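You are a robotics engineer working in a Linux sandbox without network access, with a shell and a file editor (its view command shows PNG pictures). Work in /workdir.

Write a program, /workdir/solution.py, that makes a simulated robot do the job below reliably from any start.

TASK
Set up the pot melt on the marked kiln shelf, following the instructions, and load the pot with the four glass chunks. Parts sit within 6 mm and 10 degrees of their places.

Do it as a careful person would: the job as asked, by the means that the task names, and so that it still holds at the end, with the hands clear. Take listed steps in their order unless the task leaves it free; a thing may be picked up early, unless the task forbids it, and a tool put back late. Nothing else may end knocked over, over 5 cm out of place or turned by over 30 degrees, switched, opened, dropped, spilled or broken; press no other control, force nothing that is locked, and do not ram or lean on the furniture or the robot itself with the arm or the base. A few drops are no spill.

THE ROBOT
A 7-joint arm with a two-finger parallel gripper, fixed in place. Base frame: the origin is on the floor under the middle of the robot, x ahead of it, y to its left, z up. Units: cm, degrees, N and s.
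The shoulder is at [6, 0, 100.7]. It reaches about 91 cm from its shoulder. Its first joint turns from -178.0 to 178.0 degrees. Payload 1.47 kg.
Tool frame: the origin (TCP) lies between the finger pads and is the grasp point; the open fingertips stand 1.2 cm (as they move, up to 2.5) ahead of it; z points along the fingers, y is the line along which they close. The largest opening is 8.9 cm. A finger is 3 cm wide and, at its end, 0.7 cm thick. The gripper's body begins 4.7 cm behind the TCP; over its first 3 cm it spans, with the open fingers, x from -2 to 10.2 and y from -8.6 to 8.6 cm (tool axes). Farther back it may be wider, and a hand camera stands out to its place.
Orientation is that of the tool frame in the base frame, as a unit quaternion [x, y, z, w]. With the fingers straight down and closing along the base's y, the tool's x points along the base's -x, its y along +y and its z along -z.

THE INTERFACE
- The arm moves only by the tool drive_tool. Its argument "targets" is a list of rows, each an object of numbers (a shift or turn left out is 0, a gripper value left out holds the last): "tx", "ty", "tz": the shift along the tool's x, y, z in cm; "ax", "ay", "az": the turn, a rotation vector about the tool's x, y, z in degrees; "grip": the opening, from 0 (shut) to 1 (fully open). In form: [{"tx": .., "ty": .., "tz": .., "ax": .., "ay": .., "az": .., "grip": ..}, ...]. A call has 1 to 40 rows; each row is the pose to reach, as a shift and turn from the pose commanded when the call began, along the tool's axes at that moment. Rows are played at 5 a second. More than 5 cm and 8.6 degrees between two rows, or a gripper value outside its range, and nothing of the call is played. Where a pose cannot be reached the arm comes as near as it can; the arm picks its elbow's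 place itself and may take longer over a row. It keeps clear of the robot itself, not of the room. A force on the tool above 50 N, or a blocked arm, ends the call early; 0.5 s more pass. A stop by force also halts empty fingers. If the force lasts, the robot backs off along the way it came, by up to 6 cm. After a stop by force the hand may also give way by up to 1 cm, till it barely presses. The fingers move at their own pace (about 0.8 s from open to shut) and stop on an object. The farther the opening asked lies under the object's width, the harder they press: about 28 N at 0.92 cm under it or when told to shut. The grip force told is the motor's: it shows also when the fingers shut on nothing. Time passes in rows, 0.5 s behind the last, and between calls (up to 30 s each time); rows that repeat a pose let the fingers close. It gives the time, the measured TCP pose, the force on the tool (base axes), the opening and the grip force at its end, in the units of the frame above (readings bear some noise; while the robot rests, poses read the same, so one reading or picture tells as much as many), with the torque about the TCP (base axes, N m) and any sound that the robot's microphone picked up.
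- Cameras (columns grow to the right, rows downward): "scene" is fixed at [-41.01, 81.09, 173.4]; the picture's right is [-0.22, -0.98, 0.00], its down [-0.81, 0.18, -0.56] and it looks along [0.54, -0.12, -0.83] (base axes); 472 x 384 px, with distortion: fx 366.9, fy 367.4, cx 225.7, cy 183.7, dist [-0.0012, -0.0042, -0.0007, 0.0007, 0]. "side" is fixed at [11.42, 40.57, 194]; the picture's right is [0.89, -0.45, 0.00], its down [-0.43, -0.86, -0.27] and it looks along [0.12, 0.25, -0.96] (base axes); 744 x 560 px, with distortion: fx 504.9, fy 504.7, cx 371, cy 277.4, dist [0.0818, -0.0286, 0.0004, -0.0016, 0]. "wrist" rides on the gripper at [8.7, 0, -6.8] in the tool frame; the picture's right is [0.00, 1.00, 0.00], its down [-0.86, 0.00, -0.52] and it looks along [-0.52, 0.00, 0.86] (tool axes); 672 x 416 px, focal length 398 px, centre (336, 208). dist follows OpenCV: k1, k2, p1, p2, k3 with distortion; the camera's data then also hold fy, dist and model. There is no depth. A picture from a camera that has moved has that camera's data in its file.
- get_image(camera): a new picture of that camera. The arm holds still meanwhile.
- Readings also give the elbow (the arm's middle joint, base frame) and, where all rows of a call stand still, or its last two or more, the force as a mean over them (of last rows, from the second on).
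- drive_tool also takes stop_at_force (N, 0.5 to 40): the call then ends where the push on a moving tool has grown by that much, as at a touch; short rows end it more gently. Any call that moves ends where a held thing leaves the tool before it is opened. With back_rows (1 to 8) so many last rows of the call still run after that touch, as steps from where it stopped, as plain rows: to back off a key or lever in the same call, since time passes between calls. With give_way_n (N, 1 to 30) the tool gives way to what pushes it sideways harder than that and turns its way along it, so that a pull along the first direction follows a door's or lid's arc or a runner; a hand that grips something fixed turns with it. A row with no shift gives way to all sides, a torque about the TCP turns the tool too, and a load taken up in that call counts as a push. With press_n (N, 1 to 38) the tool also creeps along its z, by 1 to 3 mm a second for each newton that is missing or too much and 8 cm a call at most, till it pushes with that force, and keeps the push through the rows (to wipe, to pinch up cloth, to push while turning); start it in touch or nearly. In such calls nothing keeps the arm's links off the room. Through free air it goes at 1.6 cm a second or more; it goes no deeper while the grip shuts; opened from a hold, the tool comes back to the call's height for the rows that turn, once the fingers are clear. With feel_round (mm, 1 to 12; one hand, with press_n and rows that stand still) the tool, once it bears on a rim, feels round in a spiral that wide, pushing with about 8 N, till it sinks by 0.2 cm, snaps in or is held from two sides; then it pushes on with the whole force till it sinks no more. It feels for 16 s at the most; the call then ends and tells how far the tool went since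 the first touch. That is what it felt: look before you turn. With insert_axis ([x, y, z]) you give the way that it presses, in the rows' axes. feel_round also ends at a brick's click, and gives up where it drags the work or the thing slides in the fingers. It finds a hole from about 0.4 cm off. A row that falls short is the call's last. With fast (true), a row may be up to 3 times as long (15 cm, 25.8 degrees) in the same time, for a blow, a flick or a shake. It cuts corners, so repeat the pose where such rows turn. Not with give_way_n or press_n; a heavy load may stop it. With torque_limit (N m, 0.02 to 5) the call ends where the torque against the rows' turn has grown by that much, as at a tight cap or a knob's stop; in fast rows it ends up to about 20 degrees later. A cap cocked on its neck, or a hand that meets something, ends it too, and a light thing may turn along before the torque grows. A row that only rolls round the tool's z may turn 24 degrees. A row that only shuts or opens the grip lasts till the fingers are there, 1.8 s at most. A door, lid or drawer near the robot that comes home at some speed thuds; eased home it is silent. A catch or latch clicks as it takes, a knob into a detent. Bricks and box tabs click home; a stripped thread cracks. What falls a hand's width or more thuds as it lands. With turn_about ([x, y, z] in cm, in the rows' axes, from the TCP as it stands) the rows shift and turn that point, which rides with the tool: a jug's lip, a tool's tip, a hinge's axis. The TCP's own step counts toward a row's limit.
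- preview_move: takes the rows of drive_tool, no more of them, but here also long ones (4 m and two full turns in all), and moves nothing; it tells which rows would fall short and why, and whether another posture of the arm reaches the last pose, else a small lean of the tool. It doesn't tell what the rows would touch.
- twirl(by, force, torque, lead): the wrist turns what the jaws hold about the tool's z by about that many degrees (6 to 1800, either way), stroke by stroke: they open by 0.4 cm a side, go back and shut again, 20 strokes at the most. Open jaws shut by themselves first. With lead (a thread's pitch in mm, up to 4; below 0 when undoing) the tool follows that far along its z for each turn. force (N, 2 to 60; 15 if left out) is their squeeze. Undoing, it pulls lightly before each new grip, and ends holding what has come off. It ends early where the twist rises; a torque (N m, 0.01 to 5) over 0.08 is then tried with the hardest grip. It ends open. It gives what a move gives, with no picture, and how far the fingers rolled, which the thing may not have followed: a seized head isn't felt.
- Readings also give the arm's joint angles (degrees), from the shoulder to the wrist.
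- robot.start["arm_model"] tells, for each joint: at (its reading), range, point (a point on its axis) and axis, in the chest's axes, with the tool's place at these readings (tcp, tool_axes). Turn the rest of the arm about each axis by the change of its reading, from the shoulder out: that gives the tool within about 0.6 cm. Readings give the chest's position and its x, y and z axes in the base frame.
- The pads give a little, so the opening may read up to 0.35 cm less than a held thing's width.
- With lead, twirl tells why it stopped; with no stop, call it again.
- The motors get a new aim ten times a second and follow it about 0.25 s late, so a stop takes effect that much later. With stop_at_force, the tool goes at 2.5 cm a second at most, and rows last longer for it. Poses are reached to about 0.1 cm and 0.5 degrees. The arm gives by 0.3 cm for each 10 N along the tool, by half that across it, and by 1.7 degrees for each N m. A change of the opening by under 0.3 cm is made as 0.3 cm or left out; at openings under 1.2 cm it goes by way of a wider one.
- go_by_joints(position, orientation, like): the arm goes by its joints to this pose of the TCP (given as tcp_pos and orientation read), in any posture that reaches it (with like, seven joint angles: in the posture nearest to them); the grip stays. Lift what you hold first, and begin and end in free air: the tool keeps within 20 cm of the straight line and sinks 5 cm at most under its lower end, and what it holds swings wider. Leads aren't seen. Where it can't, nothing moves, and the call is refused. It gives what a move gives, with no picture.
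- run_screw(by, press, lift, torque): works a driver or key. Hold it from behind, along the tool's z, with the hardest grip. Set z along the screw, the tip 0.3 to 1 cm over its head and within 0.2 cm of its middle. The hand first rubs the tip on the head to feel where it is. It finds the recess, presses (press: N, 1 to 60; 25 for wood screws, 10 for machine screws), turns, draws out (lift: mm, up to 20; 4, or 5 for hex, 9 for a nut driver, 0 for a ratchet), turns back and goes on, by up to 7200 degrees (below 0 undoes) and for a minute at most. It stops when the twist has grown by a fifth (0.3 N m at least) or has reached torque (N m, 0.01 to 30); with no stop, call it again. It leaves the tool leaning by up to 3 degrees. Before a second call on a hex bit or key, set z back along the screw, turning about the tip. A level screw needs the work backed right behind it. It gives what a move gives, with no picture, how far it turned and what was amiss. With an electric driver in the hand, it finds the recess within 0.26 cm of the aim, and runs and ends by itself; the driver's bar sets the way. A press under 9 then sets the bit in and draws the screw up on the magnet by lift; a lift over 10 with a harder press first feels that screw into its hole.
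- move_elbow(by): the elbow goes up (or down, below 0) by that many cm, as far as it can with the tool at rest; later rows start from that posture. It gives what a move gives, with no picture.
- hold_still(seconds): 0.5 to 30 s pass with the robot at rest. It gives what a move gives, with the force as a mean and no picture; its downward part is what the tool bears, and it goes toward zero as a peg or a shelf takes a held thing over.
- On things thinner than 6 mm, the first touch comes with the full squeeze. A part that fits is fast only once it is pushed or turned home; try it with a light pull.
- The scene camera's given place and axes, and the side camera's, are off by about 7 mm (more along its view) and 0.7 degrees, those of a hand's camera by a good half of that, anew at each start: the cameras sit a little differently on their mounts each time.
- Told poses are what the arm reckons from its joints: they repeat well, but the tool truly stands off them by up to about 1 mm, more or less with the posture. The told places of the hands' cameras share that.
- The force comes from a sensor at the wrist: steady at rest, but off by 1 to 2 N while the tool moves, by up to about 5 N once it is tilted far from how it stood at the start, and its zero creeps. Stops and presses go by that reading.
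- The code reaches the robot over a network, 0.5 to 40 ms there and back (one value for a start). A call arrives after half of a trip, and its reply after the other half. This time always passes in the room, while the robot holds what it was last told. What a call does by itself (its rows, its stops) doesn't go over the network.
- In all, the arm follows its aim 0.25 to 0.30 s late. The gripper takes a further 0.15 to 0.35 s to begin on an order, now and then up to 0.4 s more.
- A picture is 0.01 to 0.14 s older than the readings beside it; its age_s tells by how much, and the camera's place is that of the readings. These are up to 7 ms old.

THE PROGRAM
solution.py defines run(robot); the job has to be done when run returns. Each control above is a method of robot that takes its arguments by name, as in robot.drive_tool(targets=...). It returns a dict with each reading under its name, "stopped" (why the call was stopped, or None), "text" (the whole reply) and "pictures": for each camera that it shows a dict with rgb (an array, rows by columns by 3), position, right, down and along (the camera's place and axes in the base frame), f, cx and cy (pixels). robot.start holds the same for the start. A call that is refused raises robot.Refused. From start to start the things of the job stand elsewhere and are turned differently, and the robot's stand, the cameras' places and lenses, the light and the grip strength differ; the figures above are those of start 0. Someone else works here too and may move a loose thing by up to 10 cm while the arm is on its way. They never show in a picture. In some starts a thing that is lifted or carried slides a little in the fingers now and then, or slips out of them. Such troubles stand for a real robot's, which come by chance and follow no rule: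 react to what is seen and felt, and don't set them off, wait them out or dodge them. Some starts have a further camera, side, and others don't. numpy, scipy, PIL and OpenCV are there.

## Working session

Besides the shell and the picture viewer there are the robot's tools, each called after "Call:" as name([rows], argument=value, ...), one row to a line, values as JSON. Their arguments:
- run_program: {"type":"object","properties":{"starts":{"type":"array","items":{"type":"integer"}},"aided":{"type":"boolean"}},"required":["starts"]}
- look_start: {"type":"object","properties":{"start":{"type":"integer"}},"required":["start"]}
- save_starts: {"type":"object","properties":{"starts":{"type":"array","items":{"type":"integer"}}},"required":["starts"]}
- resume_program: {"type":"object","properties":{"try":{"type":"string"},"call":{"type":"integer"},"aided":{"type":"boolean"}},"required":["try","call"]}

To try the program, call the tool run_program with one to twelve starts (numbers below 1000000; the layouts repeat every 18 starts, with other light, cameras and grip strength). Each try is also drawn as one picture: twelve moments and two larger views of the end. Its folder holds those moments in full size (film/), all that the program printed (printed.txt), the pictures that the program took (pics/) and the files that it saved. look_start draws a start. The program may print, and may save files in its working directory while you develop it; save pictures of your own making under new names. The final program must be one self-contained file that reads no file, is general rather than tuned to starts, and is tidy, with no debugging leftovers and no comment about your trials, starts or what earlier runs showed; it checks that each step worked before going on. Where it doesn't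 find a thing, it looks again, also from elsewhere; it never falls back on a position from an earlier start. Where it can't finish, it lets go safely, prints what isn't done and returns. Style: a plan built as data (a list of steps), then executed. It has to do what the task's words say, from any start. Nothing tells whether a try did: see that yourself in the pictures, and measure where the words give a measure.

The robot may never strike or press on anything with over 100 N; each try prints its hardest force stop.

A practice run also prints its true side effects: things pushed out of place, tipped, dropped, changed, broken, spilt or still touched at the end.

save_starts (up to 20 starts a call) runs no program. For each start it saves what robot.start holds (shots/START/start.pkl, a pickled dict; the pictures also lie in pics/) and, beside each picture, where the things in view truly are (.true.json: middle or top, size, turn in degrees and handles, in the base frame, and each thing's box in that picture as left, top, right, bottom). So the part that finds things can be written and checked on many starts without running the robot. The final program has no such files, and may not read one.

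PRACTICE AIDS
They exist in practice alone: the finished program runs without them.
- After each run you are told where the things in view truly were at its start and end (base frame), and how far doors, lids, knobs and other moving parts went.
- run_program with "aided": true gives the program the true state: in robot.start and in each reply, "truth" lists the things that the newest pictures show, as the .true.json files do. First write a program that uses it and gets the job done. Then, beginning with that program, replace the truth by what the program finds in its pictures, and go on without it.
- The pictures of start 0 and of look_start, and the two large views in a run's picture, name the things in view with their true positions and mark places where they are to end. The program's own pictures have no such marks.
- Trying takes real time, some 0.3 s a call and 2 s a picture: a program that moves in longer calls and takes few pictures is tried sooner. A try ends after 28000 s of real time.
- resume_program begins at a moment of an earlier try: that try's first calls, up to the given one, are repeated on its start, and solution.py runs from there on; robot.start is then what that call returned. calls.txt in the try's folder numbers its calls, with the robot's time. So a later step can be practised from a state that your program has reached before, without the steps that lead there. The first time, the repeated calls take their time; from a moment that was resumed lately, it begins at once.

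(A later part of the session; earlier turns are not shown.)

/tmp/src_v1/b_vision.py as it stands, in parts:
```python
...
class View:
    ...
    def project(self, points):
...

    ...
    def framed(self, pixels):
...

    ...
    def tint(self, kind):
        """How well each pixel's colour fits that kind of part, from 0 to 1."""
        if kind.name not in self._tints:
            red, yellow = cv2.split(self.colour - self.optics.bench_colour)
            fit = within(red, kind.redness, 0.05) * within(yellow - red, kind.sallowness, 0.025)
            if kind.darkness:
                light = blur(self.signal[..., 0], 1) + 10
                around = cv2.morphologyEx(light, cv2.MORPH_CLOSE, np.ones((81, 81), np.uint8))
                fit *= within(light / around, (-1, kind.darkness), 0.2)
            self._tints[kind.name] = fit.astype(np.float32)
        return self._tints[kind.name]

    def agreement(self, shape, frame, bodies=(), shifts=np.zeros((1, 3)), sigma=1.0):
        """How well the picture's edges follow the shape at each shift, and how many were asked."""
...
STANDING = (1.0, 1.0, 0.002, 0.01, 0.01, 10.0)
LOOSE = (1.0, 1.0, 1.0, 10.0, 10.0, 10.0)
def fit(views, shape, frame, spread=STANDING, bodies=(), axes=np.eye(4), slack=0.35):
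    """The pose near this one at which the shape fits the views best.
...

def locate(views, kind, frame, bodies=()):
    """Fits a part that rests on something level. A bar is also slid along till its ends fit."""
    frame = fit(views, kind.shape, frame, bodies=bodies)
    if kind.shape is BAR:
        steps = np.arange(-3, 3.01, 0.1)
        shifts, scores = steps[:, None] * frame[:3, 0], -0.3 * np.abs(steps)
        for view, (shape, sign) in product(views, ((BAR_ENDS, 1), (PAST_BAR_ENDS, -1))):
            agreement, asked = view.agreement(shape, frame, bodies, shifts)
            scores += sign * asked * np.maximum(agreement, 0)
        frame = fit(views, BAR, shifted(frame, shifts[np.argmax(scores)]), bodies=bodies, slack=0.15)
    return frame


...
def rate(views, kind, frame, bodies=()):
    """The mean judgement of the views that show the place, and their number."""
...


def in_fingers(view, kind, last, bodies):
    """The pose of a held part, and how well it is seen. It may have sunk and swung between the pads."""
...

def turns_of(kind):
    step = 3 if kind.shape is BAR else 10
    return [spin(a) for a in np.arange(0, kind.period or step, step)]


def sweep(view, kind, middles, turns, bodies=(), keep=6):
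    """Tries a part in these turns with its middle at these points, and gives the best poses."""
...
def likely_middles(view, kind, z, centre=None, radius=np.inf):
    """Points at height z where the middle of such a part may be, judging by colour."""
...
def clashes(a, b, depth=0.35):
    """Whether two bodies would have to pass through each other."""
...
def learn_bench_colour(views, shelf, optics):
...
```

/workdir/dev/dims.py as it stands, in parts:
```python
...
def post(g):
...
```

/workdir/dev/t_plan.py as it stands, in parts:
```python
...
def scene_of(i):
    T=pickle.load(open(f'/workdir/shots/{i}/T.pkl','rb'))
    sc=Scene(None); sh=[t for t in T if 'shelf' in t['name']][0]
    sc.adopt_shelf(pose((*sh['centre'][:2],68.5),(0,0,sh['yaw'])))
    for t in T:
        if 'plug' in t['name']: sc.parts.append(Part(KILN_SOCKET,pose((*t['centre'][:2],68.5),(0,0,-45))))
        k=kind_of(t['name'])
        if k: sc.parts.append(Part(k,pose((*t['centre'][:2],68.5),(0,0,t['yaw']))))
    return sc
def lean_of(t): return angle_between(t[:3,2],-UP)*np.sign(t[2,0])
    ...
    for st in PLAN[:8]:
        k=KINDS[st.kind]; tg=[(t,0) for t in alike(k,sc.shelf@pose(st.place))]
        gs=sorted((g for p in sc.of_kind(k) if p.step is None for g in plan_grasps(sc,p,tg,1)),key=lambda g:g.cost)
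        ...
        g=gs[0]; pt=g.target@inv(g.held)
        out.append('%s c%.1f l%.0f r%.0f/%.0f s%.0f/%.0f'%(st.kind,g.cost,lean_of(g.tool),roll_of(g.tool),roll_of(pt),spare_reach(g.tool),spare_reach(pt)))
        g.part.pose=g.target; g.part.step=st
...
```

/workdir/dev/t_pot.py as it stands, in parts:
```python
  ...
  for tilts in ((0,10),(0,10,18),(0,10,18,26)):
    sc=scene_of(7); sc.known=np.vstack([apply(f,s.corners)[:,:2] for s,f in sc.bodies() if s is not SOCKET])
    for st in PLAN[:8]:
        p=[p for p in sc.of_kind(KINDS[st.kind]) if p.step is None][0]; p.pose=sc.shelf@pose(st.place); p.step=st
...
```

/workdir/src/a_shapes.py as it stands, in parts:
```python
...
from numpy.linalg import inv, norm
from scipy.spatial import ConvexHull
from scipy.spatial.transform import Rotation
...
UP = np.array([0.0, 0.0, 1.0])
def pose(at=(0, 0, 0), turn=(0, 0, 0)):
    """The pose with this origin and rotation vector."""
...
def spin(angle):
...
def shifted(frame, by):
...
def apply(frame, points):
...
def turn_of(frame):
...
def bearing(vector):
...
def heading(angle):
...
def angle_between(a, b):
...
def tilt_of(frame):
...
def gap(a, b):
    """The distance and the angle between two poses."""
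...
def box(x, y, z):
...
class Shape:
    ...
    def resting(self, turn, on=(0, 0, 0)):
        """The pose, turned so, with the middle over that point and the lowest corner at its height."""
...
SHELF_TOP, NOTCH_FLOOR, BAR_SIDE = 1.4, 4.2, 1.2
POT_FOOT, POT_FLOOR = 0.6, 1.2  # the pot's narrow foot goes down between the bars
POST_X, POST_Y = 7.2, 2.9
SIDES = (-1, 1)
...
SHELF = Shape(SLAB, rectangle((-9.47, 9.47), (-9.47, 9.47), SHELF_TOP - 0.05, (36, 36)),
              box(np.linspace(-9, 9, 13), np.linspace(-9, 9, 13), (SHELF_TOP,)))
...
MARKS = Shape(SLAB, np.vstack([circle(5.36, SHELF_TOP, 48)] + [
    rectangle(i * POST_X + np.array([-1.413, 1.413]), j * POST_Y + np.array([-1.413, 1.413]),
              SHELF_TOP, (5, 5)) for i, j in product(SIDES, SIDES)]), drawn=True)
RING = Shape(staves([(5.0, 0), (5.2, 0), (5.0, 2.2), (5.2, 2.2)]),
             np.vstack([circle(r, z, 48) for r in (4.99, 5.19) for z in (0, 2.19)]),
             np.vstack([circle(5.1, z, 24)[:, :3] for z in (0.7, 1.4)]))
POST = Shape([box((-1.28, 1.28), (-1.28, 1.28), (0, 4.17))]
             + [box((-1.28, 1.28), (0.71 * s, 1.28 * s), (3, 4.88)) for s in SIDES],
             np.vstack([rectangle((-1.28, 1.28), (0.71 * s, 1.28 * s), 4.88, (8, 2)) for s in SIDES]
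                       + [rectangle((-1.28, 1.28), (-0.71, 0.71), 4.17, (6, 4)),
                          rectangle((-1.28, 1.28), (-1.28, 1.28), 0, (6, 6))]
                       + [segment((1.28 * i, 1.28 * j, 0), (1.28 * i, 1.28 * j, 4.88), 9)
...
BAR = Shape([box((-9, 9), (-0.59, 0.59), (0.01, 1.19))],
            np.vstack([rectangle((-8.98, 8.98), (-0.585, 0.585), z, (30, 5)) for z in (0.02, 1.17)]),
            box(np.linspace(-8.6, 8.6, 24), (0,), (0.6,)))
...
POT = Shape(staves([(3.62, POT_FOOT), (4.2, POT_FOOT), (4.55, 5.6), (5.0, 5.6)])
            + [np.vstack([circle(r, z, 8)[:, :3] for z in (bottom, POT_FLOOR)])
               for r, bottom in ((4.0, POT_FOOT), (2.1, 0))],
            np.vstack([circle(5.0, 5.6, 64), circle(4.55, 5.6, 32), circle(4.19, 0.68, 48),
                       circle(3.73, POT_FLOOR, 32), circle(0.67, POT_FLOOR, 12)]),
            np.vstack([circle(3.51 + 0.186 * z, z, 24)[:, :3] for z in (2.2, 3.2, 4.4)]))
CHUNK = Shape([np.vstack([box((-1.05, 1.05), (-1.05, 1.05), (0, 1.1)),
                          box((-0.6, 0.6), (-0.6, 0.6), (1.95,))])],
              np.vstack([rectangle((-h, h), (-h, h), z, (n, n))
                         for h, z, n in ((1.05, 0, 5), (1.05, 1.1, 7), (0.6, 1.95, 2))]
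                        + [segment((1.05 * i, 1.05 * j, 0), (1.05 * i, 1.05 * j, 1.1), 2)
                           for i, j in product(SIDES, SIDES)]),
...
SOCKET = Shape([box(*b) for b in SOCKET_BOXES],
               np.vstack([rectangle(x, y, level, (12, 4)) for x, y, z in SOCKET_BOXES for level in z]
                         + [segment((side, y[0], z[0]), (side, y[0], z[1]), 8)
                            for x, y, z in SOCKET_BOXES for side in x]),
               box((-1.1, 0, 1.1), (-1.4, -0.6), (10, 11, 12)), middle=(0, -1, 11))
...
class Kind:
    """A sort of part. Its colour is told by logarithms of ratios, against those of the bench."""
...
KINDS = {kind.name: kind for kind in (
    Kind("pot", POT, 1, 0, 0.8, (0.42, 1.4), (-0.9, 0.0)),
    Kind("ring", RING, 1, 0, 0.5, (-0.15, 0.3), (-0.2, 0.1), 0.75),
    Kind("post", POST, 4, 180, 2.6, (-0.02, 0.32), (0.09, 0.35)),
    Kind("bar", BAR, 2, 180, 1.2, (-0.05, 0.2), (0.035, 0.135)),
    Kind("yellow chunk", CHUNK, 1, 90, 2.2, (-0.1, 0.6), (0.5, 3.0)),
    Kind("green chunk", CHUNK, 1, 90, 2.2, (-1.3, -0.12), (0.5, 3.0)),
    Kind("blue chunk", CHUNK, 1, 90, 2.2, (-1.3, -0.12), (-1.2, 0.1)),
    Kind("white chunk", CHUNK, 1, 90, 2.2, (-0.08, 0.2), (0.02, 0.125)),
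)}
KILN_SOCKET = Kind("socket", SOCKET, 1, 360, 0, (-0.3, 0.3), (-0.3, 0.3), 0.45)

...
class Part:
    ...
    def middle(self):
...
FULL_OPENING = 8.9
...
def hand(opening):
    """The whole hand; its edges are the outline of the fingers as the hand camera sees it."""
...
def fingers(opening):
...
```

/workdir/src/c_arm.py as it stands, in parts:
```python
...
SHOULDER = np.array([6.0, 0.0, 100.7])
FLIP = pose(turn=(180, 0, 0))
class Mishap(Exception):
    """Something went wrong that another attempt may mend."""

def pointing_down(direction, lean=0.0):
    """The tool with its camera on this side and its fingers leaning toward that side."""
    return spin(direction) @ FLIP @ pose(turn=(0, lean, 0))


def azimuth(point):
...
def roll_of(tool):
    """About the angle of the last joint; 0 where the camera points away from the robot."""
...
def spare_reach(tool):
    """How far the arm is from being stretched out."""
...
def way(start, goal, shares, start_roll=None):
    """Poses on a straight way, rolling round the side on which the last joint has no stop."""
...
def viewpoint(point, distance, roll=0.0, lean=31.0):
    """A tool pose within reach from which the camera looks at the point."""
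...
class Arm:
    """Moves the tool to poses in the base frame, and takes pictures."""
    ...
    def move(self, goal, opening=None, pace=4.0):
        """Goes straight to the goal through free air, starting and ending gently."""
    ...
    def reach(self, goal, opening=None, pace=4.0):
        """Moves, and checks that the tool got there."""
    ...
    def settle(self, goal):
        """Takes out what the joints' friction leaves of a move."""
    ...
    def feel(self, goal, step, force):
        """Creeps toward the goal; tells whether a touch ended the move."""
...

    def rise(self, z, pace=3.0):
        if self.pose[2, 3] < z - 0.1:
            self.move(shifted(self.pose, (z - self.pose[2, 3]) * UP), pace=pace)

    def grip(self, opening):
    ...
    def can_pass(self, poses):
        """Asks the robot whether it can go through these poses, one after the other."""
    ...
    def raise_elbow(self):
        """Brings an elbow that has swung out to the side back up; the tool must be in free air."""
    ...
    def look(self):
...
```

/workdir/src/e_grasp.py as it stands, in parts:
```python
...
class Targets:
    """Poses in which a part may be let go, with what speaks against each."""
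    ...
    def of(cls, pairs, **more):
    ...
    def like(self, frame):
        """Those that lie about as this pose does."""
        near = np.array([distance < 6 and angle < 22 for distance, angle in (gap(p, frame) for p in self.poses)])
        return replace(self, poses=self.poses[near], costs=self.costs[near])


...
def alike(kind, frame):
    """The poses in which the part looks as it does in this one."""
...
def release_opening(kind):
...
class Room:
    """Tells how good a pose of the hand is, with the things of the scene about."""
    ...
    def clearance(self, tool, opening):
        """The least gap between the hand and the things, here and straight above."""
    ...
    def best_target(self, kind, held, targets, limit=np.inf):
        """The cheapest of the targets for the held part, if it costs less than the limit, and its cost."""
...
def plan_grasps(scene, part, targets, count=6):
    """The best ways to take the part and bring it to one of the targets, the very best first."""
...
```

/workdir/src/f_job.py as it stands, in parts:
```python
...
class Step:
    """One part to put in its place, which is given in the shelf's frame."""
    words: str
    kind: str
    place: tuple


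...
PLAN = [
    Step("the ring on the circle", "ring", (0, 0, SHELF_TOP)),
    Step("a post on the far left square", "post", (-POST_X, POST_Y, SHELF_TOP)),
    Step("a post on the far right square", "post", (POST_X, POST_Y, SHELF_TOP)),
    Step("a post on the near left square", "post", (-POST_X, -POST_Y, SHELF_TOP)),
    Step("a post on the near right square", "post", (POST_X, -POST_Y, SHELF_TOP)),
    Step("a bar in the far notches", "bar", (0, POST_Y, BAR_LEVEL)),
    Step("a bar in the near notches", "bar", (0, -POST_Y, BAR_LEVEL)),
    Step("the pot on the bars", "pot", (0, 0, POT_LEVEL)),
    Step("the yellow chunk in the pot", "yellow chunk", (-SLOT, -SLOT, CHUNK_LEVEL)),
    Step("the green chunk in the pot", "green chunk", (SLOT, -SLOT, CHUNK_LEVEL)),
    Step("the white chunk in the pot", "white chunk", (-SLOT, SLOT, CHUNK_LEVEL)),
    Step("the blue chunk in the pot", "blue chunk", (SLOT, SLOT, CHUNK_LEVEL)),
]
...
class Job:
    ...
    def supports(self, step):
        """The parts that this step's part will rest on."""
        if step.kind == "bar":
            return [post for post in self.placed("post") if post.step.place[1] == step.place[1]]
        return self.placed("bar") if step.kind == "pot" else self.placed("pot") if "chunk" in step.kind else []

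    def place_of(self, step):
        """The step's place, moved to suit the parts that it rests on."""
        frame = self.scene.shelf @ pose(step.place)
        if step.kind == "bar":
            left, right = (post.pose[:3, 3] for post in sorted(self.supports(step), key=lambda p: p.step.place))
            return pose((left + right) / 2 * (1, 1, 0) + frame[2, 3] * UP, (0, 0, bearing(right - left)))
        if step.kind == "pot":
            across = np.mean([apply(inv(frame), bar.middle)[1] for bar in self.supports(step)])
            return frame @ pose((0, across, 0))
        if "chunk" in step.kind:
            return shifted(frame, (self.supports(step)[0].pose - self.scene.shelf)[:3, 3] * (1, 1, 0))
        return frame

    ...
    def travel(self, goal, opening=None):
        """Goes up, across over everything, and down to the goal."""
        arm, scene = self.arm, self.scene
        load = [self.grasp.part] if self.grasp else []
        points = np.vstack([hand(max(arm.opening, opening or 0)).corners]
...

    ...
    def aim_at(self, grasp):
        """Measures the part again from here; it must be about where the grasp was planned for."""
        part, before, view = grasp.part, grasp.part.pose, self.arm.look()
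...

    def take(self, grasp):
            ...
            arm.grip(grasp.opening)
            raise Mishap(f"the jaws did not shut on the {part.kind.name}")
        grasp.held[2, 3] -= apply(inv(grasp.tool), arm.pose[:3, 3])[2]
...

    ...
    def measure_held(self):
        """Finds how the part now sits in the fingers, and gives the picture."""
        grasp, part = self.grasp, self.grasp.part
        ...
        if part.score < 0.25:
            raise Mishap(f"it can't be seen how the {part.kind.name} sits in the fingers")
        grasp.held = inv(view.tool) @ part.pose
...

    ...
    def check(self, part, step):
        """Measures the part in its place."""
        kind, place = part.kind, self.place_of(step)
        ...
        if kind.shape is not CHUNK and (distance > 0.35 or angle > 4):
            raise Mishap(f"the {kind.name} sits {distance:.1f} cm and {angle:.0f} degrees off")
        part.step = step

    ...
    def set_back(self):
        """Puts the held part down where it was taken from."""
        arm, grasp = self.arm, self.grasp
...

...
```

```bash
cd /workdir && python3 - <<'EOF'
def sub(f, a, b, n=1):
    s=open(f).read(); assert s.count(a)>=1, (f,a[:60]); open(f,'w').write(s.replace(a,b,n))
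B='src/b_vision.py'
sub(B,'''def turns_of(kind):
    step = 3 if kind.shape is BAR else 10
    return [spin(a) for a in np.arange(0, kind.period or step, step)]
''','''STANDS = {shape: [(0, 0, 0)] for shape in (RING, POST, BAR, POT, CHUNK, SOCKET)}
LIES = {**STANDS, POST: [(0, 0, 0), (90, 0, 0), (0, 90, 0), (180, 0, 0)]}
LEANS_ON = {RING: [(10, 0, 0), (22, 0, 0)], POT: [(12, 0, 0), (26, 0, 0)], CHUNK: [(30, 0, 0)],
            BAR: [(0, 6, 0), (0, 13, 0), (0, 22, 0)],
            POST: [a * axis for a in (18, 55, 72, 108, 125) for axis in np.eye(3)[:2]]
            + [turn_of(pose(turn=(90, 0, 0)) @ spin(a)) for a in (30, 60, 120, 150)]}


def turns_of(kind, rest=(0, 0, 0)):
    """The turns to try for a part that is tipped by this rotation vector."""
    step = 3 if kind.shape is BAR else 10 if kind.period else 20
    period = 360 if norm(rest) % 180 else kind.period or step
    return [spin(a) @ pose(turn=rest) for a in np.arange(0, period, step)]
''')
sub(B,'''def locate(views, kind, frame, bodies=()):
    """Fits a part that rests on something level. A bar is also slid along till its ends fit."""
    frame = fit(views, kind.shape, frame, bodies=bodies)
''','''def locate(views, kind, frame, bodies=(), spread=STANDING):
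    """Fits a part, by default one that keeps its height and tilt. A bar is also slid along till its ends fit."""
    frame = fit(views, kind.shape, frame, spread, bodies)
''')
sub(B,'''        frame = fit(views, BAR, shifted(frame, shifts[np.argmax(scores)]), bodies=bodies, slack=0.15)''','''        frame = fit(views, BAR, shifted(frame, shifts[np.argmax(scores)]), spread, bodies, slack=0.15)''')
sub(B,'''        if kind.name not in self._tints:''','''        if kind not in self._tints:''')
sub(B,'''            self._tints[kind.name] = fit.astype(np.float32)
        return self._tints[kind.name]''','''            self._tints[kind] = fit.astype(np.float32)
        return self._tints[kind]''')
A='src/a_shapes.py'
sub(A,'''KILN_SOCKET = Kind(''','''TINGED = {KINDS["white chunk"]: replace(KINDS["white chunk"], redness=(-0.08, 0.3), sallowness=(-0.08, 0.16))}
KILN_SOCKET = Kind(''')
C='src/c_arm.py'
sub(C,'''    def rise(self, z, pace=3.0):''','''    def lower(self, goal):
        """Goes to a pose near things, and stops if it touches one."""
        if self.feel(goal, 0.5, 6):
            raise Mishap("the way down was not free")

    def rise(self, z, pace=3.0):''')
EOF
cat > src/d_scene.py <<'EOF'


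# ---------------------------------------------------------------------------------------------
# What is known of the bench
# ---------------------------------------------------------------------------------------------

CONVINCING = 0.48


class Scene:
    """The shelf and the parts, kept up to date by looking."""

    def __init__(self, arm):
        self.arm, self.shelf, self.parts = arm, None, []
        self.known = None  # points at which the bench has been seen to bear a part

    @property
    def level(self):
        return self.shelf[2, 3]

    def bodies(self, *without):
        return [(SHELF, self.shelf)] + [part.body for part in self.parts if part not in without]

    def of_kind(self, kind):
        return [part for part in self.parts if part.kind is kind]

    def misses(self, kind):
        return len(self.of_kind(kind)) < kind.count

    def skyline(self, *without):
        """The height of the tallest loose thing."""
        return max([self.level + SHELF_TOP] + [part.heights.max() for part in self.parts
                                               if part not in without and part.kind is not KILN_SOCKET])

    def over_shelf(self, points):
        return (np.abs(apply(inv(self.shelf), points)[..., :2]) < 9.5).all(-1)

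    def floor_under(self, points, kind):
        """The height at which such a part would come to rest there: on the bench, the shelf or in the pot."""
        floor = self.level + SHELF_TOP * self.over_shelf(points)
        for pot in self.of_kind(KINDS["pot"]) if kind.shape is CHUNK else ():
            floor = np.where(norm((points - pot.middle)[..., :2], axis=-1) < 3.6, pot.pose[2, 3] + POT_FLOOR, floor)
        return floor

    def looks_of(self, kind, point):
        """How such a part looks there; the shelf and the pot tinge a white one."""
        return TINGED.get(kind, kind) if self.over_shelf(point) else kind

    def look_at(self, point, distance=36.0, roll=0.0, lean=31.0, opening=FULL_OPENING):
        goal = viewpoint(point, distance, roll, lean)
        goal[2, 3] = max(goal[2, 3], self.skyline() + 5)
        self.arm.rise(min(goal[2, 3], self.level + 22))
        self.arm.move(goal, opening)
        if abs(self.arm.opening - opening) > 0.3:
            self.arm.grip(opening)
        return self.arm.look()

    def spot(self, sideways, outward):
        """A point of the bench, so far round the robot and so far out from the shelf's middle."""
        radius = norm((self.shelf[:3, 3] - SHOULDER)[:2])
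        direction = heading(azimuth(self.shelf[:3, 3]) + np.degrees(sideways / (radius + 8)))
        return SHOULDER * (1, 1, 0) + (radius + outward) * direction + self.level * UP

    # The shelf

    def find_shelf(self):
        """Looks for the shelf, first where the fixed camera is aimed, then to both sides of that."""
        arm, fixed = self.arm, self.arm.robot.start["pictures"]["scene"]
        heights, eye, ray = np.arange(56, 82, 2.5), np.array(fixed["position"]), np.array(fixed["along"])
        first = azimuth(eye + ray * (heights.mean() - eye[2]) / ray[2])
        arm.rise(SHOULDER[2] + 1)
        for lean, offset in product((44, 30), (0, -22, 22, -44)):
            arm.move(shifted(pointing_down(first + offset, lean), SHOULDER + 44 * heading(first + offset) + 2 * UP))
            arm.raise_elbow()
            shelf = find_shelf(arm.look(), heights)
            if shelf is not None:
                return self.adopt_shelf(shelf)
        raise Mishap("the marked shelf was not found")

    def adopt_shelf(self, shelf):
        """Takes this pose, turned so that its y points away from the robot."""
        outward = (shelf[:3, 3] - SHOULDER)[:2]
        self.shelf = shelf if outward @ shelf[:2, 1] > 0 else shelf @ spin(180)

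    def calibrate(self):
        """Looks at the shelf from several sides, which tells its pose and how the camera sits."""
        views = [self.look_at(self.shelf[:3, 3], 40)]
        again = find_shelf(views[0], self.level + np.array([-2.5, 0, 2.5]))
        if again is not None:
            self.adopt_shelf(again)
        for distance, roll, lean, opening in ((28, 0, 25, 4.5), (28, -105, 5, 2.7), (28, 105, 5, 4.5)):
            views.append(self.look_at(apply(self.shelf, SHELF_TOP * UP), distance, roll, lean, opening))
        self.shelf = calibrate(views, self.shelf, self.arm.optics)
        if min(view.agreement(MARKS, self.shelf, sigma=2.0)[0][0] for view in views) < 0.5:
            raise Mishap("the views of the shelf don't agree")
        learn_bench_colour(views, self.shelf, self.arm.optics)
        return views[:1]

    def shelf_score(self, views, frame):
        """How well the views bear out the shelf there; 1 if they show too little of it."""
        seen = np.array([(scores[0] * asked, asked) for view, shape in product(views, (SHELF, MARKS))
                         for scores, asked in [view.agreement(shape, frame, self.bodies()[1:], sigma=1.5)]]).sum(0)
        return seen[0] / seen[1] if seen[1] > 40 else 1.0

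    def follow_shelf(self, views):
        """Finds the shelf again if it has been moved; what is placed on it is taken to have gone along."""
        if self.shelf_score(views, self.shelf) > 0.45:
            return
        print("The shelf is not where it was; looking for it.")
        views = [self.look_at(self.shelf[:3, 3], 46), self.look_at(self.shelf[:3, 3], 46, 60, 15)]
        shifts = box(*[np.arange(-13, 13.1, 0.5)] * 2, (0,))
        guesses = []
        for frame in (self.shelf @ spin(angle) for angle in range(-45, 45, 3)):
            scores = sum(view.agreement(SHELF, frame, shifts=shifts, sigma=3.0)[0] for view in views)
            guesses.append((scores.max(), shifted(frame, shifts[np.argmax(scores)])))
        frame = fit(views, SHELF, max(guesses, key=lambda guess: guess[0])[1], slack=0.6)
        frame = max((frame @ spin(angle) for angle in (0, 90)), key=lambda f: self.shelf_score(views, f))
        for part in self.parts:
            if part.step:
                part.pose = frame @ inv(self.shelf) @ part.pose
        self.shelf = fit(views, MARKS, frame, bodies=self.bodies()[1:], slack=0.2)
        if self.shelf_score(views, self.shelf) < 0.45:
            raise Mishap("the shelf was not found again")

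    # The parts

    def guesses(self, view, kind, rests, centre, radius):
        """Poses in which this view may show such a part."""
        bodies, shape = self.bodies(), kind.shape
        floors = [self.level] if rests is STANDS else [self.level, self.level + SHELF_TOP] + [
            pot.pose[2, 3] + POT_FLOOR for pot in self.of_kind(KINDS["pot"]) if shape is CHUNK]
        for rest, floor in product(rests[shape], floors):
            looks = kind if floor == self.level else TINGED.get(kind, kind)
            height = apply(shape.resting(pose(turn=rest)), shape.middle)[2]
            middles = likely_middles(view, looks, floor + height, centre, radius)
            if rests is not LEANS_ON or floor > self.level:
                middles = middles[self.floor_under(middles, kind) == floor]
            yield from sweep(view, looks, middles, turns_of(kind, rest), bodies,
                             3 * kind.count + 2 if rests is STANDS else 2)

    def candidates(self, views, kind, rests, centre, radius):
        """Parts of this kind that the views may show, the likeliest first."""
        found, bodies = [], self.bodies()
        for view in views[-1:] if rests is LEANS_ON else views:
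            for frame in self.guesses(view, kind, rests, centre, radius):
                frame = fit([view], kind.shape, frame, bodies=bodies)
                frame = locate(views, kind, frame, bodies, LOOSE if rests is LEANS_ON else STANDING)
                if not any(clashes((kind.shape, frame), body) for body in bodies):
                    found.append(Part(kind, frame, *rate(views, self.looks_of(kind, frame[:3, 3]), frame, bodies)))
        return sorted((part for part in found if part.score > CONVINCING), key=lambda part: -part.score)

    def add_missing(self, views, kind, rests, centre=None, radius=np.inf):
        """Adds what the views show of this kind; what only one of them shows gets a second look."""
        if not self.misses(kind):
            return
        for part in self.candidates(views, kind, rests, centre, radius)[:4 * kind.count + 4]:
            bodies = self.bodies()
            if not self.misses(kind) or any(clashes(part.body, body) for body in bodies):
                continue
            if part.sightings < 2:
                views.append(self.look_at(part.middle, 44, 20, 42))
                part.pose = locate(views, kind, part.pose, bodies)
                part.score, part.sightings = rate(views, self.looks_of(kind, part.middle), part.pose, bodies)
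            if part.score > CONVINCING and part.sightings >= 2:
                self.parts.append(part)

    def survey(self, views=(), rests=STANDS):
        """Looks over the bench until all parts are found."""
        views = list(views)
        rounds = ([(24, 2, 31), (18, 14, 44), (0, 14, 44), (-24, 12, 44), (-24, 0, 31)],
                  [(-34, 4, 35), (-14, -8, 24), (14, -8, 24), (36, 4, 35)],
                  [(38, -8, 24), (30, 14, 44), (0, -12, 20), (-32, -8, 24), (-12, 14, 44)])
        for number, stations in enumerate(rounds):
            views += [self.look_at(self.spot(sideways, outward), 46, 0, lean) for sideways, outward, lean in stations]
            for kind in KINDS.values():
                self.add_missing(views, kind, rests)
            if self.known is None and number == 0:
                self.add_missing(views, KILN_SOCKET, STANDS)
            if not any(map(self.misses, KINDS.values())):
                break
        if self.known is None:
            self.known = np.vstack([apply(frame, shape.corners)[:, :2]
                                    for shape, frame in self.bodies() if shape is not SOCKET])

    def confirm(self, part, views, least=CONVINCING - 0.1):
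        """Whether the views show the part about where it is thought to be, or None; corrects its pose."""
        others = self.bodies(part)
        frame = locate(views, part.kind, part.pose, others)
        score, sightings = rate(views, self.looks_of(part.kind, part.middle), frame, others)
        if sightings and score > least:
            part.pose, part.score = frame, score
            return True
        return False if sightings else None

    def study(self, part, views):
        """Finds from close views just how a part lies that has fallen or has been turned over."""
        kind, shape, others = part.kind, part.kind.shape, self.bodies(part)
        looks, about = self.looks_of(kind, part.middle), pose(shape.middle)
        turns = [spin(a) @ flip for a in (0, 90) for flip in (np.eye(4), FLIP)] if shape is POST else [np.eye(4)]
        spread = (1, 1, 1, 0.01, 0.01, 10) if shape is CHUNK else LOOSE
        frames = [locate(views, kind, part.pose @ about @ turn @ inv(about), others, spread) for turn in turns]
        part.pose = max(frames, key=lambda frame: rate(views, looks, frame, others)[0])
        axes = np.vstack([part.pose[:3, :3].T, -part.pose[:3, :3].T])
        upmost, floor = axes[np.argmax(axes[:, 2])], self.floor_under(part.middle, kind)
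        if angle_between(upmost, UP) < (2 if shape is BAR else 5) and abs(part.heights.min() - floor) < 0.5:
            level = pose(turn=np.degrees(np.cross(upmost, UP))) @ part.pose
            part.pose = locate(views, kind, shape.resting(level, part.middle * (1, 1, 0) + floor * UP), others)
        part.score = rate(views, looks, part.pose, others)[0]

    def close_views(self, point):
        return [self.look_at(point, 30, roll, 14) for roll in (-75, 0, 75)]

    def find_again(self, part, views=()):
        """Searches for a part that is no longer where it was: around that place, then everywhere."""
        kind, views, count = part.kind, list(views), len(self.parts)
        centre = part.middle * (1, 1, 0) + self.level * UP
        self.parts.remove(part)
        for roll, lean, rests, radius in ((0, 28, LIES, 14), (-60, 14, LIES, 26), (60, 14, LEANS_ON, 16)):
            if len(self.parts) < count:
                views.append(self.look_at(centre, 42, roll, lean))
                self.add_missing(views, kind, rests, centre, radius)
        if len(self.parts) < count:
            self.survey(rests=LIES)
        for found in self.parts[count - 1:]:
            self.study(found, self.close_views(found.middle))

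    def refresh(self, point):
        """Looks at this place from above; raises a mishap if a part has been moved away from it."""
        view = self.look_at(point * (1, 1, 0) + self.level * UP, 40)
        for part in [part for part in self.parts if part.kind is not KILN_SOCKET and part.step is None]:
            if view.framed(view.project(apply(part.pose, part.kind.shape.corners))).all():
                if self.confirm(part, [view]) is False:
                    self.find_again(part, [view])
                    raise Mishap(f"a {part.kind.name} was not where it had been")
EOF
cat > src/f_handle.py <<'EOF'


# ---------------------------------------------------------------------------------------------
# Taking parts and putting them down
# ---------------------------------------------------------------------------------------------

class Handler:
    def __init__(self, scene):
        self.scene, self.arm = scene, scene.arm
        self.grasp = None  # set while the jaws are shut on a part

    def travel(self, goal, opening=None):
        """Goes up, across over everything, and down to the goal."""
        arm, scene = self.arm, self.scene
        load = [self.grasp.part] if self.grasp else []
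        points = np.vstack([hand(max(arm.opening, opening or 0)).corners]
                           + [apply(self.grasp.held, part.kind.shape.cloud) for part in load])
        sockets, skyline = scene.of_kind(KILN_SOCKET), scene.skyline(*load)
        for z in np.arange(scene.level + 5, scene.level + 30):
            ends = [shifted(p, max(0, z - p[2, 3]) * UP) for p in (arm.pose, goal)]
            swept = np.vstack([apply(p, points) for p in way(*ends, np.linspace(0, 1, 20))])
            if swept[:, 2].min() > skyline + 1.5 and all(
                    SOCKET.distance(apply(inv(s.pose), swept)).min() > 2 for s in sockets):
                break
        arm.rise(ends[0][2, 3])
        arm.reach(ends[1], opening)
        if ends[1][2, 3] > goal[2, 3] + 0.1:
            arm.lower(goal)

    def choose(self, parts, targets):
        """Looks at the parts, and gives the best way to take one of them that the arm can follow."""
        def options(count):
            found = [grasp for part in parts for grasp in plan_grasps(self.scene, part, targets, count)]
            if not found:
                raise NoWay(f"there is no way to take a {parts[0].kind.name} and put it down")
            return sorted(found, key=lambda grasp: grasp.cost)

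        self.scene.refresh((options(1)[0].part if len(parts) > 1 else parts[0]).middle)
        self.arm.raise_elbow()
        for grasp in options(5):
            stations = [shifted(p, up * UP) for p in (grasp.tool, grasp.target @ inv(grasp.held)) for up in (9, 0, 9)]
            if self.arm.can_pass(stations):
                return grasp
        raise NoWay(f"the {parts[0].kind.name} is out of reach")

    def aim_at(self, grasp):
        """Measures the part again from here; it must be about where the grasp was planned for."""
        part, before, view = grasp.part, grasp.part.pose, self.arm.look()
        if self.scene.confirm(part, [view]) is False:
            self.scene.find_again(part, [view])
            raise Mishap(f"the {part.kind.name} was not where it had been")
        distance, angle = gap(before, part.pose)
        if distance > 0.8 or angle > 10:
            raise Mishap(f"the {part.kind.name} had shifted")

    def take(self, grasp):
        arm, part = self.arm, grasp.part
        above = part.heights.max() + 4.0 - apply(grasp.tool, fingers(grasp.opening).corners)[:, 2].min()
        self.travel(shifted(grasp.tool, above * UP), grasp.opening)
        self.aim_at(grasp)
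        arm.lower(shifted(grasp.tool, (above - 1.5) * UP))
        arm.lower(grasp.tool)
        self.aim_at(grasp)
        if gap(arm.pose, grasp.tool)[0] > 0.12 or gap(arm.pose, grasp.tool)[1] > 1.0:
            arm.feel(grasp.tool, 0.2, 6)
        arm.grip(0)
        if abs(arm.opening - part.kind.width) > min(0.5, 0.6 * part.kind.width):
            arm.grip(grasp.opening)
            raise Mishap(f"the jaws did not shut on the {part.kind.name}")
        grasp.held[2, 3] -= apply(inv(grasp.tool), arm.pose[:3, 3])[2]
        grasp.origin, part.step, self.grasp = part.pose, None, grasp
        arm.move(shifted(arm.pose, 3 * UP), pace=1.0)
        self.measure_held()

    def holding(self):
        return self.arm.opening > 0.5 * self.grasp.part.kind.width

    def measure_held(self):
        """Finds how the part now sits in the fingers, and gives the picture."""
        grasp, part = self.grasp, self.grasp.part
        if not self.holding():
            raise Mishap(f"the {part.kind.name} slipped out")
        view = self.arm.look()
        looks = TINGED.get(part.kind, part.kind)
        part.pose, part.score = in_fingers(view, looks, view.tool @ grasp.held, self.scene.bodies(part))
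        if part.score < (0.1 if part.kind.shape is CHUNK else 0.25):
            raise Mishap(f"it can't be seen how the {part.kind.name} sits in the fingers")
        grasp.held = inv(view.tool) @ part.pose
        return view

    def put(self, targets_now):
        """Brings the held part to its target. targets_now(view) gives the targets as that view has them."""
        arm, grasp, part = self.arm, self.grasp, self.grasp.part

        def goal(above=0.0):
            return shifted(grasp.target @ inv(grasp.held), above * UP)

        self.travel(goal(4.0))
        targets = targets_now(self.measure_held()).like(grasp.target)
        grasp.target = Room(self.scene, part).best_target(part.kind, grasp.held, targets)[0]
        if grasp.target is None:
            raise Mishap(f"there is no room to put the {part.kind.name} down")
        if targets.seated:
            clear = 1.3 if part.kind.shape in (BAR, POT) else 0.8
            arm.lower(goal(clear))
            self.measure_held()
            arm.settle(goal(clear))
            arm.feel(shifted(arm.pose, -(clear + 0.7) * UP), 0.15, 3)
        else:
            arm.lower(goal(3.5))
            arm.feel(goal(), 0.3, 4)
        if not self.holding():
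            raise Mishap(f"the {part.kind.name} slipped out")
        if targets.seated and arm.pose[2, 3] > goal(0.5)[2, 3]:
            raise Mishap(f"the {part.kind.name} met something above its place")
        self.release()

    def release(self):
        grasp, self.grasp = self.grasp, None
        grasp.part.pose = self.arm.pose @ grasp.held
        self.arm.grip(release_opening(grasp.part.kind))
        self.arm.move(shifted(self.arm.pose, 7 * UP), pace=1.5)

    def set_back(self):
        """Puts the held part down where it was taken from."""
        arm, grasp = self.arm, self.grasp
        goal = grasp.origin @ inv(grasp.held)
        if norm((goal - arm.pose)[:2, 3]) > 1:
            self.travel(shifted(goal, 3 * UP))
        arm.feel(shifted(goal, -2 * UP), 0.2, 3)
        self.release()
        grasp.part.pose = grasp.origin

    def parking(self, part):
        """Free places of the bench to stand the part on, or to lay a post on that can't be stood up at once."""
        scene, shape = self.scene, part.kind.shape
        around = np.arange(-45, 46, 1.5)
        spots = scene.shelf[:3, 3] + box(around, around, (0,))
        border = ConvexHull(scene.known).equations
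        inside = -(spots[:, :2] @ border[:, :2].T + border[:, 2]).max(1)
        free = KDTree(Room(scene, part).points[:, :2]).query(spots[:, :2])[0] - shape.radius
        costs = (0.4 * np.maximum(0, 7 - free) + 0.4 * np.maximum(0, 5 - inside)
                 + 0.1 * np.abs(norm((spots - SHOULDER)[:, :2], axis=1) - 54))
        costs[(free < 1) | (inside < 2.5) | scene.over_shelf(spots)] = np.inf
        turns = [(pose(), 0.0)]
        if shape is POST:
            tips = [(pose(), 0.0)] + [(pose(turn=12 * s * axis), 1.5) for s in SIDES for axis in np.eye(3)[:2]]
            sides = [(pose(turn=90 * s * axis), 9.0) for s in SIDES for axis in np.eye(3)[:2]]
            turns = [(tip @ rest, a + b) for (tip, a), (rest, b) in product(tips, turns + sides)]
        pairs = []
        for _ in range(3):
            spot, cost = spots[np.argmin(costs)], costs.min()
            costs[norm(spots - spot, axis=1) < 7] = np.inf
            for (turn, extra), angle in product(turns, range(0, 360, 15)):
                frame = shape.resting(spin(angle) @ turn, spot)
                pairs.append((frame, cost + extra + 2 * abs(frame[:3, 2] @ heading(azimuth(spot)))))
        return Targets.of(pairs, steepest=58.0)

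    def park(self, part):
        """Sets the part down on a free place of the bench, upright if that can be done."""
        targets = self.parking(part)
        self.take(self.choose([part], targets))
        self.put(lambda view: targets)
        self.scene.find_again(part)
EOF
cat > src/g_job.py <<'EOF'


# ---------------------------------------------------------------------------------------------
# The job
# ---------------------------------------------------------------------------------------------

@dataclass(frozen=True)
class Step:
    """One part to put in its place, which is given in the shelf's frame."""
    words: str
    kind: str
    place: tuple


BAR_LEVEL = SHELF_TOP + NOTCH_FLOOR
POT_LEVEL = BAR_LEVEL + BAR_SIDE - POT_FOOT
CHUNK_LEVEL = POT_LEVEL + POT_FLOOR
SLOT = 1.3

PLAN = [
    Step("the ring on the circle", "ring", (0, 0, SHELF_TOP)),
    Step("a post on the far left square", "post", (-POST_X, POST_Y, SHELF_TOP)),
    Step("a post on the far right square", "post", (POST_X, POST_Y, SHELF_TOP)),
    Step("a post on the near left square", "post", (-POST_X, -POST_Y, SHELF_TOP)),
    Step("a post on the near right square", "post", (POST_X, -POST_Y, SHELF_TOP)),
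    Step("a bar in the far notches", "bar", (0, POST_Y, BAR_LEVEL)),
    Step("a bar in the near notches", "bar", (0, -POST_Y, BAR_LEVEL)),
    Step("the pot on the bars", "pot", (0, 0, POT_LEVEL)),
    Step("the yellow chunk in the pot", "yellow chunk", (-SLOT, -SLOT, CHUNK_LEVEL)),
    Step("the green chunk in the pot", "green chunk", (SLOT, -SLOT, CHUNK_LEVEL)),
    Step("the white chunk in the pot", "white chunk", (-SLOT, SLOT, CHUNK_LEVEL)),
    Step("the blue chunk in the pot", "blue chunk", (SLOT, SLOT, CHUNK_LEVEL)),
]

LIES_OVER = {"ring": ("pot", "bar"), "post": ("pot", "bar"), "bar": ("pot",)}
ATTEMPTS = 8


def nearest_alike(kind, frame, to):
    if not kind.period:
        return shifted(spin(bearing(to[:3, 0])), frame[:3, 3])
    return min(alike(kind, frame), key=lambda f: gap(f, to)[1])


class Job:
    def __init__(self, robot):
        self.arm = Arm(robot)
        self.scene = Scene(self.arm)
        self.handler = Handler(self.scene)

    # Where things belong

    def undone(self):
        return [step for step in PLAN if all(part.step != step for part in self.scene.parts)]

    def placed(self, *names):
        return [part for name in names for part in self.scene.of_kind(KINDS[name]) if part.step]

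    def supports(self, step):
        """The parts that this step's part will rest on."""
        if step.kind == "bar":
            return [post for post in self.placed("post") if post.step.place[1] == step.place[1]]
        return self.placed("bar") if step.kind == "pot" else self.placed("pot") if "chunk" in step.kind else []

    def place_of(self, step):
        """The step's place, moved to suit the parts that it rests on."""
        frame = self.scene.shelf @ pose(step.place)
        if step.kind == "bar":
            left, right = (post.pose[:3, 3] for post in sorted(self.supports(step), key=lambda p: p.step.place))
            return pose((left + right) / 2 * (1, 1, 0) + frame[2, 3] * UP, (0, 0, bearing(right - left)))
        if step.kind == "pot":
            across = np.mean([apply(inv(frame), bar.middle)[1] for bar in self.supports(step)])
            return frame @ pose((0, across, 0))
        if "chunk" in step.kind:
            return shifted(frame, (self.supports(step)[0].pose - self.scene.shelf)[:3, 3] * (1, 1, 0))
        return frame

    def targets(self, step):
        """The poses in which the step's part may be let go."""
        kind, place = KINDS[step.kind], self.place_of(step)
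        if kind.shape is not CHUNK:
            return Targets.of([(frame, 0.0) for frame in alike(kind, place)])
        x, y = np.sign(step.place[:2])
        tilts = ((0, 0, 0), (10 * y, 0, 0), (0, -10 * x, 0))
        spots = [(0, height) for height in np.arange(0.8, 4.5, 0.4)] + [(0.25, 2.4), (0.6, 2.4), (0.25, 2.8), (1.0, 2.8)]
        return Targets.of([(frame, 3 * height + 10 * inward + 0.05 * norm(tilt))
                           for (inward, height), tilt in product(spots, tilts)
                           for frame in alike(kind, place @ pose((-x * inward, -y * inward, height), tilt))],
                          seated=False)

    def fault(self, part, step, slack):
        """What is wrong with how the part sits in this step's place, or None."""
        if part.kind.shape is CHUNK:
            spots = [apply(inv(pot.pose), part.middle) for pot in self.scene.of_kind(KINDS["pot"])]
            inside = any(norm(spot[:2]) < 3.8 and POT_FLOOR < spot[2] < POT.size[2] for spot in spots)
            return None if inside else "is not in the pot"
        distance, angle = gap(part.pose, nearest_alike(part.kind, self.scene.shelf @ pose(step.place), part.pose))
        return f"sits {distance:.1f} cm and {angle:.0f} degrees off" if distance > slack or angle > 14 * slack else None

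    # One step

    def put_in_place(self, parts, step):
        handler, scene = self.handler, self.scene

        def targets_now(view):
            if scene.shelf_score([view], scene.shelf) < 0.3:
                raise Mishap("the shelf is not seen where it was")
            if any(scene.confirm(support, [view]) is False for support in self.supports(step)):
                raise Mishap(f"what the {step.kind} is to rest on is not seen in its place")
            return self.targets(step)

        grasp = handler.choose(parts, self.targets(step))
        handler.take(grasp)
        handler.put(targets_now)
        self.check(grasp.part, step)

    def check(self, part, step):
        """Measures the part in its place."""
        scene, kind = self.scene, part.kind
        part.pose = nearest_alike(kind, self.place_of(step), part.pose)
        if kind.shape is CHUNK:
            view = scene.look_at(part.middle, 26, 0, 31)
            looks = scene.looks_of(kind, part.middle)
            middles = likely_middles(view, looks, part.middle[2], self.supports(step)[0].middle, 3)
            part.pose = (sweep(view, looks, middles, turns_of(kind), scene.bodies(part), 1) + [part.pose])[0]
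        else:
            self.arm.grip(6.5)
            view = self.arm.look()
        if not scene.confirm(part, [view], 0.25 if kind.shape is CHUNK else CONVINCING - 0.1):
            scene.find_again(part, [view])
            raise Mishap(f"the {kind.name} was not seen in its place")
        fault = self.fault(part, step, 0.35)
        if fault:
            raise Mishap(f"the {kind.name} {fault}")
        part.step = step

    def advance(self, step):
        """Does the next thing that this step needs."""
        scene, kind = self.scene, KINDS[step.kind]
        if scene.misses(kind):
            scene.survey(rests=LIES)
        loose = [part for part in scene.of_kind(kind) if part.step is None]
        if not loose:
            raise Mishap(f"no {kind.name} is to be found")
        for part in loose:
            if not self.fault(part, step, 0.35):
                part.step = step
                return
        covers = self.placed(*LIES_OVER.get(step.kind, ()))
        fallen = [part for part in loose if tilt_of(part.pose) > 35 and kind.shape is POST]
        strays = [part for part in loose if scene.over_shelf(part.middle)]
        if covers or fallen:
            return self.handler.park((covers + fallen)[0])
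        try:
            self.put_in_place(strays or loose, step)
        except NoWay as reason:
            print(f"Putting {step.words}: {reason}; setting it on a free place first.")
            self.handler.park((strays or loose)[0])

    # The whole

    def inspect(self):
        """Looks the set-up over, and takes back the steps whose parts are no longer in their places."""
        scene = self.scene
        top = apply(scene.shelf, BAR_LEVEL * UP)
        views = [scene.look_at(top, 34, roll, lean) for roll, lean in ((0, 31), (70, 10), (0, 8))]
        scene.follow_shelf(views)
        for part in [part for part in scene.parts if part.step]:
            if scene.confirm(part, views, 0.2) is False:
                print(f"A {part.kind.name} is no longer seen in its place.")
                scene.find_again(part, views)
            elif self.fault(part, part.step, 0.5):
                print(f"A {part.kind.name} now {self.fault(part, part.step, 0.5)}.")
                part.step = None

    def recover(self):
        """Leaves the hand empty and clear after a mishap, and finds out how things stand."""
        arm, scene, handler = self.arm, self.scene, self.handler
        near_shelf = norm((arm.pose - scene.shelf)[:2, 3]) < 22
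        if handler.grasp:
            arm.grip(0)
            if handler.holding():
                handler.set_back()
        lost, handler.grasp = handler.grasp, None
        if lost:
            lost.part.pose = shifted(lost.origin, (arm.pose @ lost.held - lost.origin)[:3, 3] * (1, 1, 0))
            scene.find_again(lost.part)
        if near_shelf:
            self.inspect()

    def get_ready(self):
        self.scene.find_shelf()
        self.scene.survey(self.scene.calibrate())

    def carry_out(self):
        """Works through the plan; after the last step and after each mishap, what is done is checked."""
        attempts, troubled, inspected = Counter(), False, False
        while troubled or self.undone() or not inspected:
            ready = self.scene.known is not None
            step = self.undone()[0] if ready and self.undone() else None
            attempts[step] += 1
            if attempts[step] > ATTEMPTS:
                return
            try:
                if troubled and ready:
                    self.recover()
                troubled = False
                if not ready:
                    self.get_ready()
                elif self.undone():
                    inspected = False
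                    self.advance(self.undone()[0])
                else:
                    self.inspect()
                    inspected = True
            except (Mishap, self.arm.robot.Refused) as mishap:
                print(f"{f'Putting {step.words}' if step else 'Looking'}: {mishap}.")
                troubled = True

    def withdraw(self):
        """Lets go of what may still be held, on whatever lies below, and takes the hand clear."""
        arm = self.arm
        if self.handler.grasp:
            if self.handler.holding():
                arm.feel(shifted(arm.pose, (self.scene.level - arm.pose[2, 3]) * UP), 0.5, 4)
            self.handler.release()
        if self.scene.shelf is not None:
            arm.rise(self.scene.level + 26)


def run(robot):
    job = Job(robot)
    job.carry_out()
    try:
        job.withdraw()
    except (Mishap, robot.Refused) as mishap:
        print(f"Taking the hand clear: {mishap}.")
    undone = [step.words for step in job.undone()]
    print("Not done: " + "; ".join(undone) + "." if undone else "The pot melt is set up and loaded.")
EOF
rm src/f_job.py
python3 - <<'EOF'
def sub(f, a, b, n=1):
    s=open(f).read(); assert s.count(a)>=1, (f,a[:60]); open(f,'w').write(s.replace(a,b,n))
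sub('/workdir/src/a_shapes.py','import ConvexHull','import ConvexHull, KDTree')
sub('/workdir/src/c_arm.py','''def pointing_down(''','''class NoWay(Mishap):
    """No grasp was found that does what is asked."""


def pointing_down(''')
sub('/workdir/src/e_grasp.py','''        near = np.array([distance < 6 and angle < 22 for distance, angle in (gap(p, frame) for p in self.poses)])
''','''        steps = inv(frame) @ self.poses
        turns = Rotation.from_matrix(steps[:, :3, :3]).magnitude()
        near = (norm(steps[:, :3, 3], axis=1) < 5) & (np.degrees(turns) < (7 if self.seated else 22))
''')
sub('/workdir/dev/t_plan.py','''    return sc''','''    sc.known=np.vstack([apply(f,s.corners)[:,:2] for s,f in sc.bodies() if s is not SOCKET])
    return sc''')
sub('/workdir/dev/t_plan.py','tg=[(t,0) for t in alike(k,sc.shelf@pose(st.place))]','tg=Targets.of([(t,0) for t in alike(k,sc.shelf@pose(st.place))])')
sub('/workdir/dev/t_plan.py',"out.append('%s c%.1f l%.0f r%.0f/%.0f s%.0f/%.0f'%(st.kind,g.cost,lean_of(g.tool),roll_of(g.tool),roll_of(pt),spare_reach(g.tool),spare_reach(pt)))","out.append('%s c%.1f'%(st.kind,g.cost)+(' l%.0f r%.0f/%.0f s%.0f/%.0f o%.1f cl%.2f'%(lean_of(g.tool),roll_of(g.tool),roll_of(pt),spare_reach(g.tool),spare_reach(pt),g.opening,Room(sc,g.part).clearance(g.tool,g.opening)) if g.cost>4 else ''))")
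EOF
cd dev; python3 t_plan.py
```

```text
0 1s ring c0.1 | post c0.6 | post c2.3 | post c1.3 | post c4.0 l24 r20/-11 s4/18 o4.6 cl9.00 | bar c3.2 | bar c5.5 l24 r-9/87 s18/9 o2.3 cl0.33 | pot c0.1
1 0s ring c0.0 | post c0.4 | post c0.3 | post c0.5 | post c0.8 | bar c0.5 | bar c3.4 | pot c0.2
2 0s ring c1.1 | post c0.3 | post c0.2 | post c0.4 | post c0.2 | bar c1.1 | bar c1.3 | pot c0.1
3 1s ring c0.1 | post c2.8 | post c3.5 | post c2.7 | post c2.6 | bar c5.9 l0 r-21/89 s9/1 o3.2 cl0.68 | bar c3.2 | pot c0.3
4 0s ring c0.1 | post c0.2 | post c0.7 | post c0.9 | post c0.9 | bar c0.3 | bar c1.5 | pot c0.2
5 1s ring c0.1 | post c0.2 | post c0.7 | post c1.7 | post c1.8 | bar c2.6 | bar c4.1 l24 r-6/-90 s21/10 o2.3 cl0.76 | pot c0.1
6 1s ring c0.2 | post c0.2 | post c0.3 | post c0.5 | post c0.8 | bar c2.0 | bar c4.2 l-8 r-10/84 s12/25 o3.2 cl0.71 | pot c0.1
7 0s ring c0.0 | post c0.2 | post c0.3 | post c0.6 | post c0.7 | bar c1.2 | bar c3.5 | pot c0.2
8 1s ring c0.2 | post c0.2 | post c0.3 | post c0.5 | post c1.7 | bar c1.8 | bar c9.5 l0 r-10/-83 s5/14 o2.0 cl0.21 | pot c0.2
9 1s ring c0.0 | post c0.4 | post c0.7 | post c0.5 | post c3.3 | bar c1.3 | bar c8.8 l32 r-12/-92 s27/14 o2.0 cl0.24 | pot c0.1
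10 1s ring c0.1 | post c0.3 | post c0.7 | post c0.7 | post c1.0 | bar c1.2 | bar c3.2 | pot c0.2
11 1s ring c0.1 | post c3.3 | post c3.5 | post c0.6 | post c1.8 | bar c4.3 l0 r-14/-89 s4/2 o3.2 cl0.94 | bar c0.7 | pot c0.3
12 1s ring c0.2 | post c0.5 | post c0.2 | post c0.5 | post c0.7 | bar c0.6 | bar c4.1 l0 r-10/85 s13/18 o3.2 cl0.27 | pot c0.1
13 0s ring c0.2 | post c0.5 | post c0.2 | post c0.6 | post c1.1 | bar c0.6 | bar c0.7 | pot c0.2
14 1s ring c0.0 | post c3.9 | post c3.3 | post c3.6 | post c3.0 | bar c8.0 l32 r-17/-82 s12/1 o3.2 cl0.32 | bar c0.6 | pot c1.1
15 0s ring c0.2 | post c0.3 | post c0.8 | post c0.4 | post c1.2 | bar c2.5 | bar c0.9 | pot c0.2
16 0s ring c0.0 | post c0.3 | post c0.6 | post c0.7 | post c0.7 | bar c0.6 | bar c2.0 | pot c0.1
17 0s ring c0.0 | post c0.5 | post c0.7 | post c0.8 | post c0.9 | bar c3.9 | bar c0.3 | pot c0.2
```

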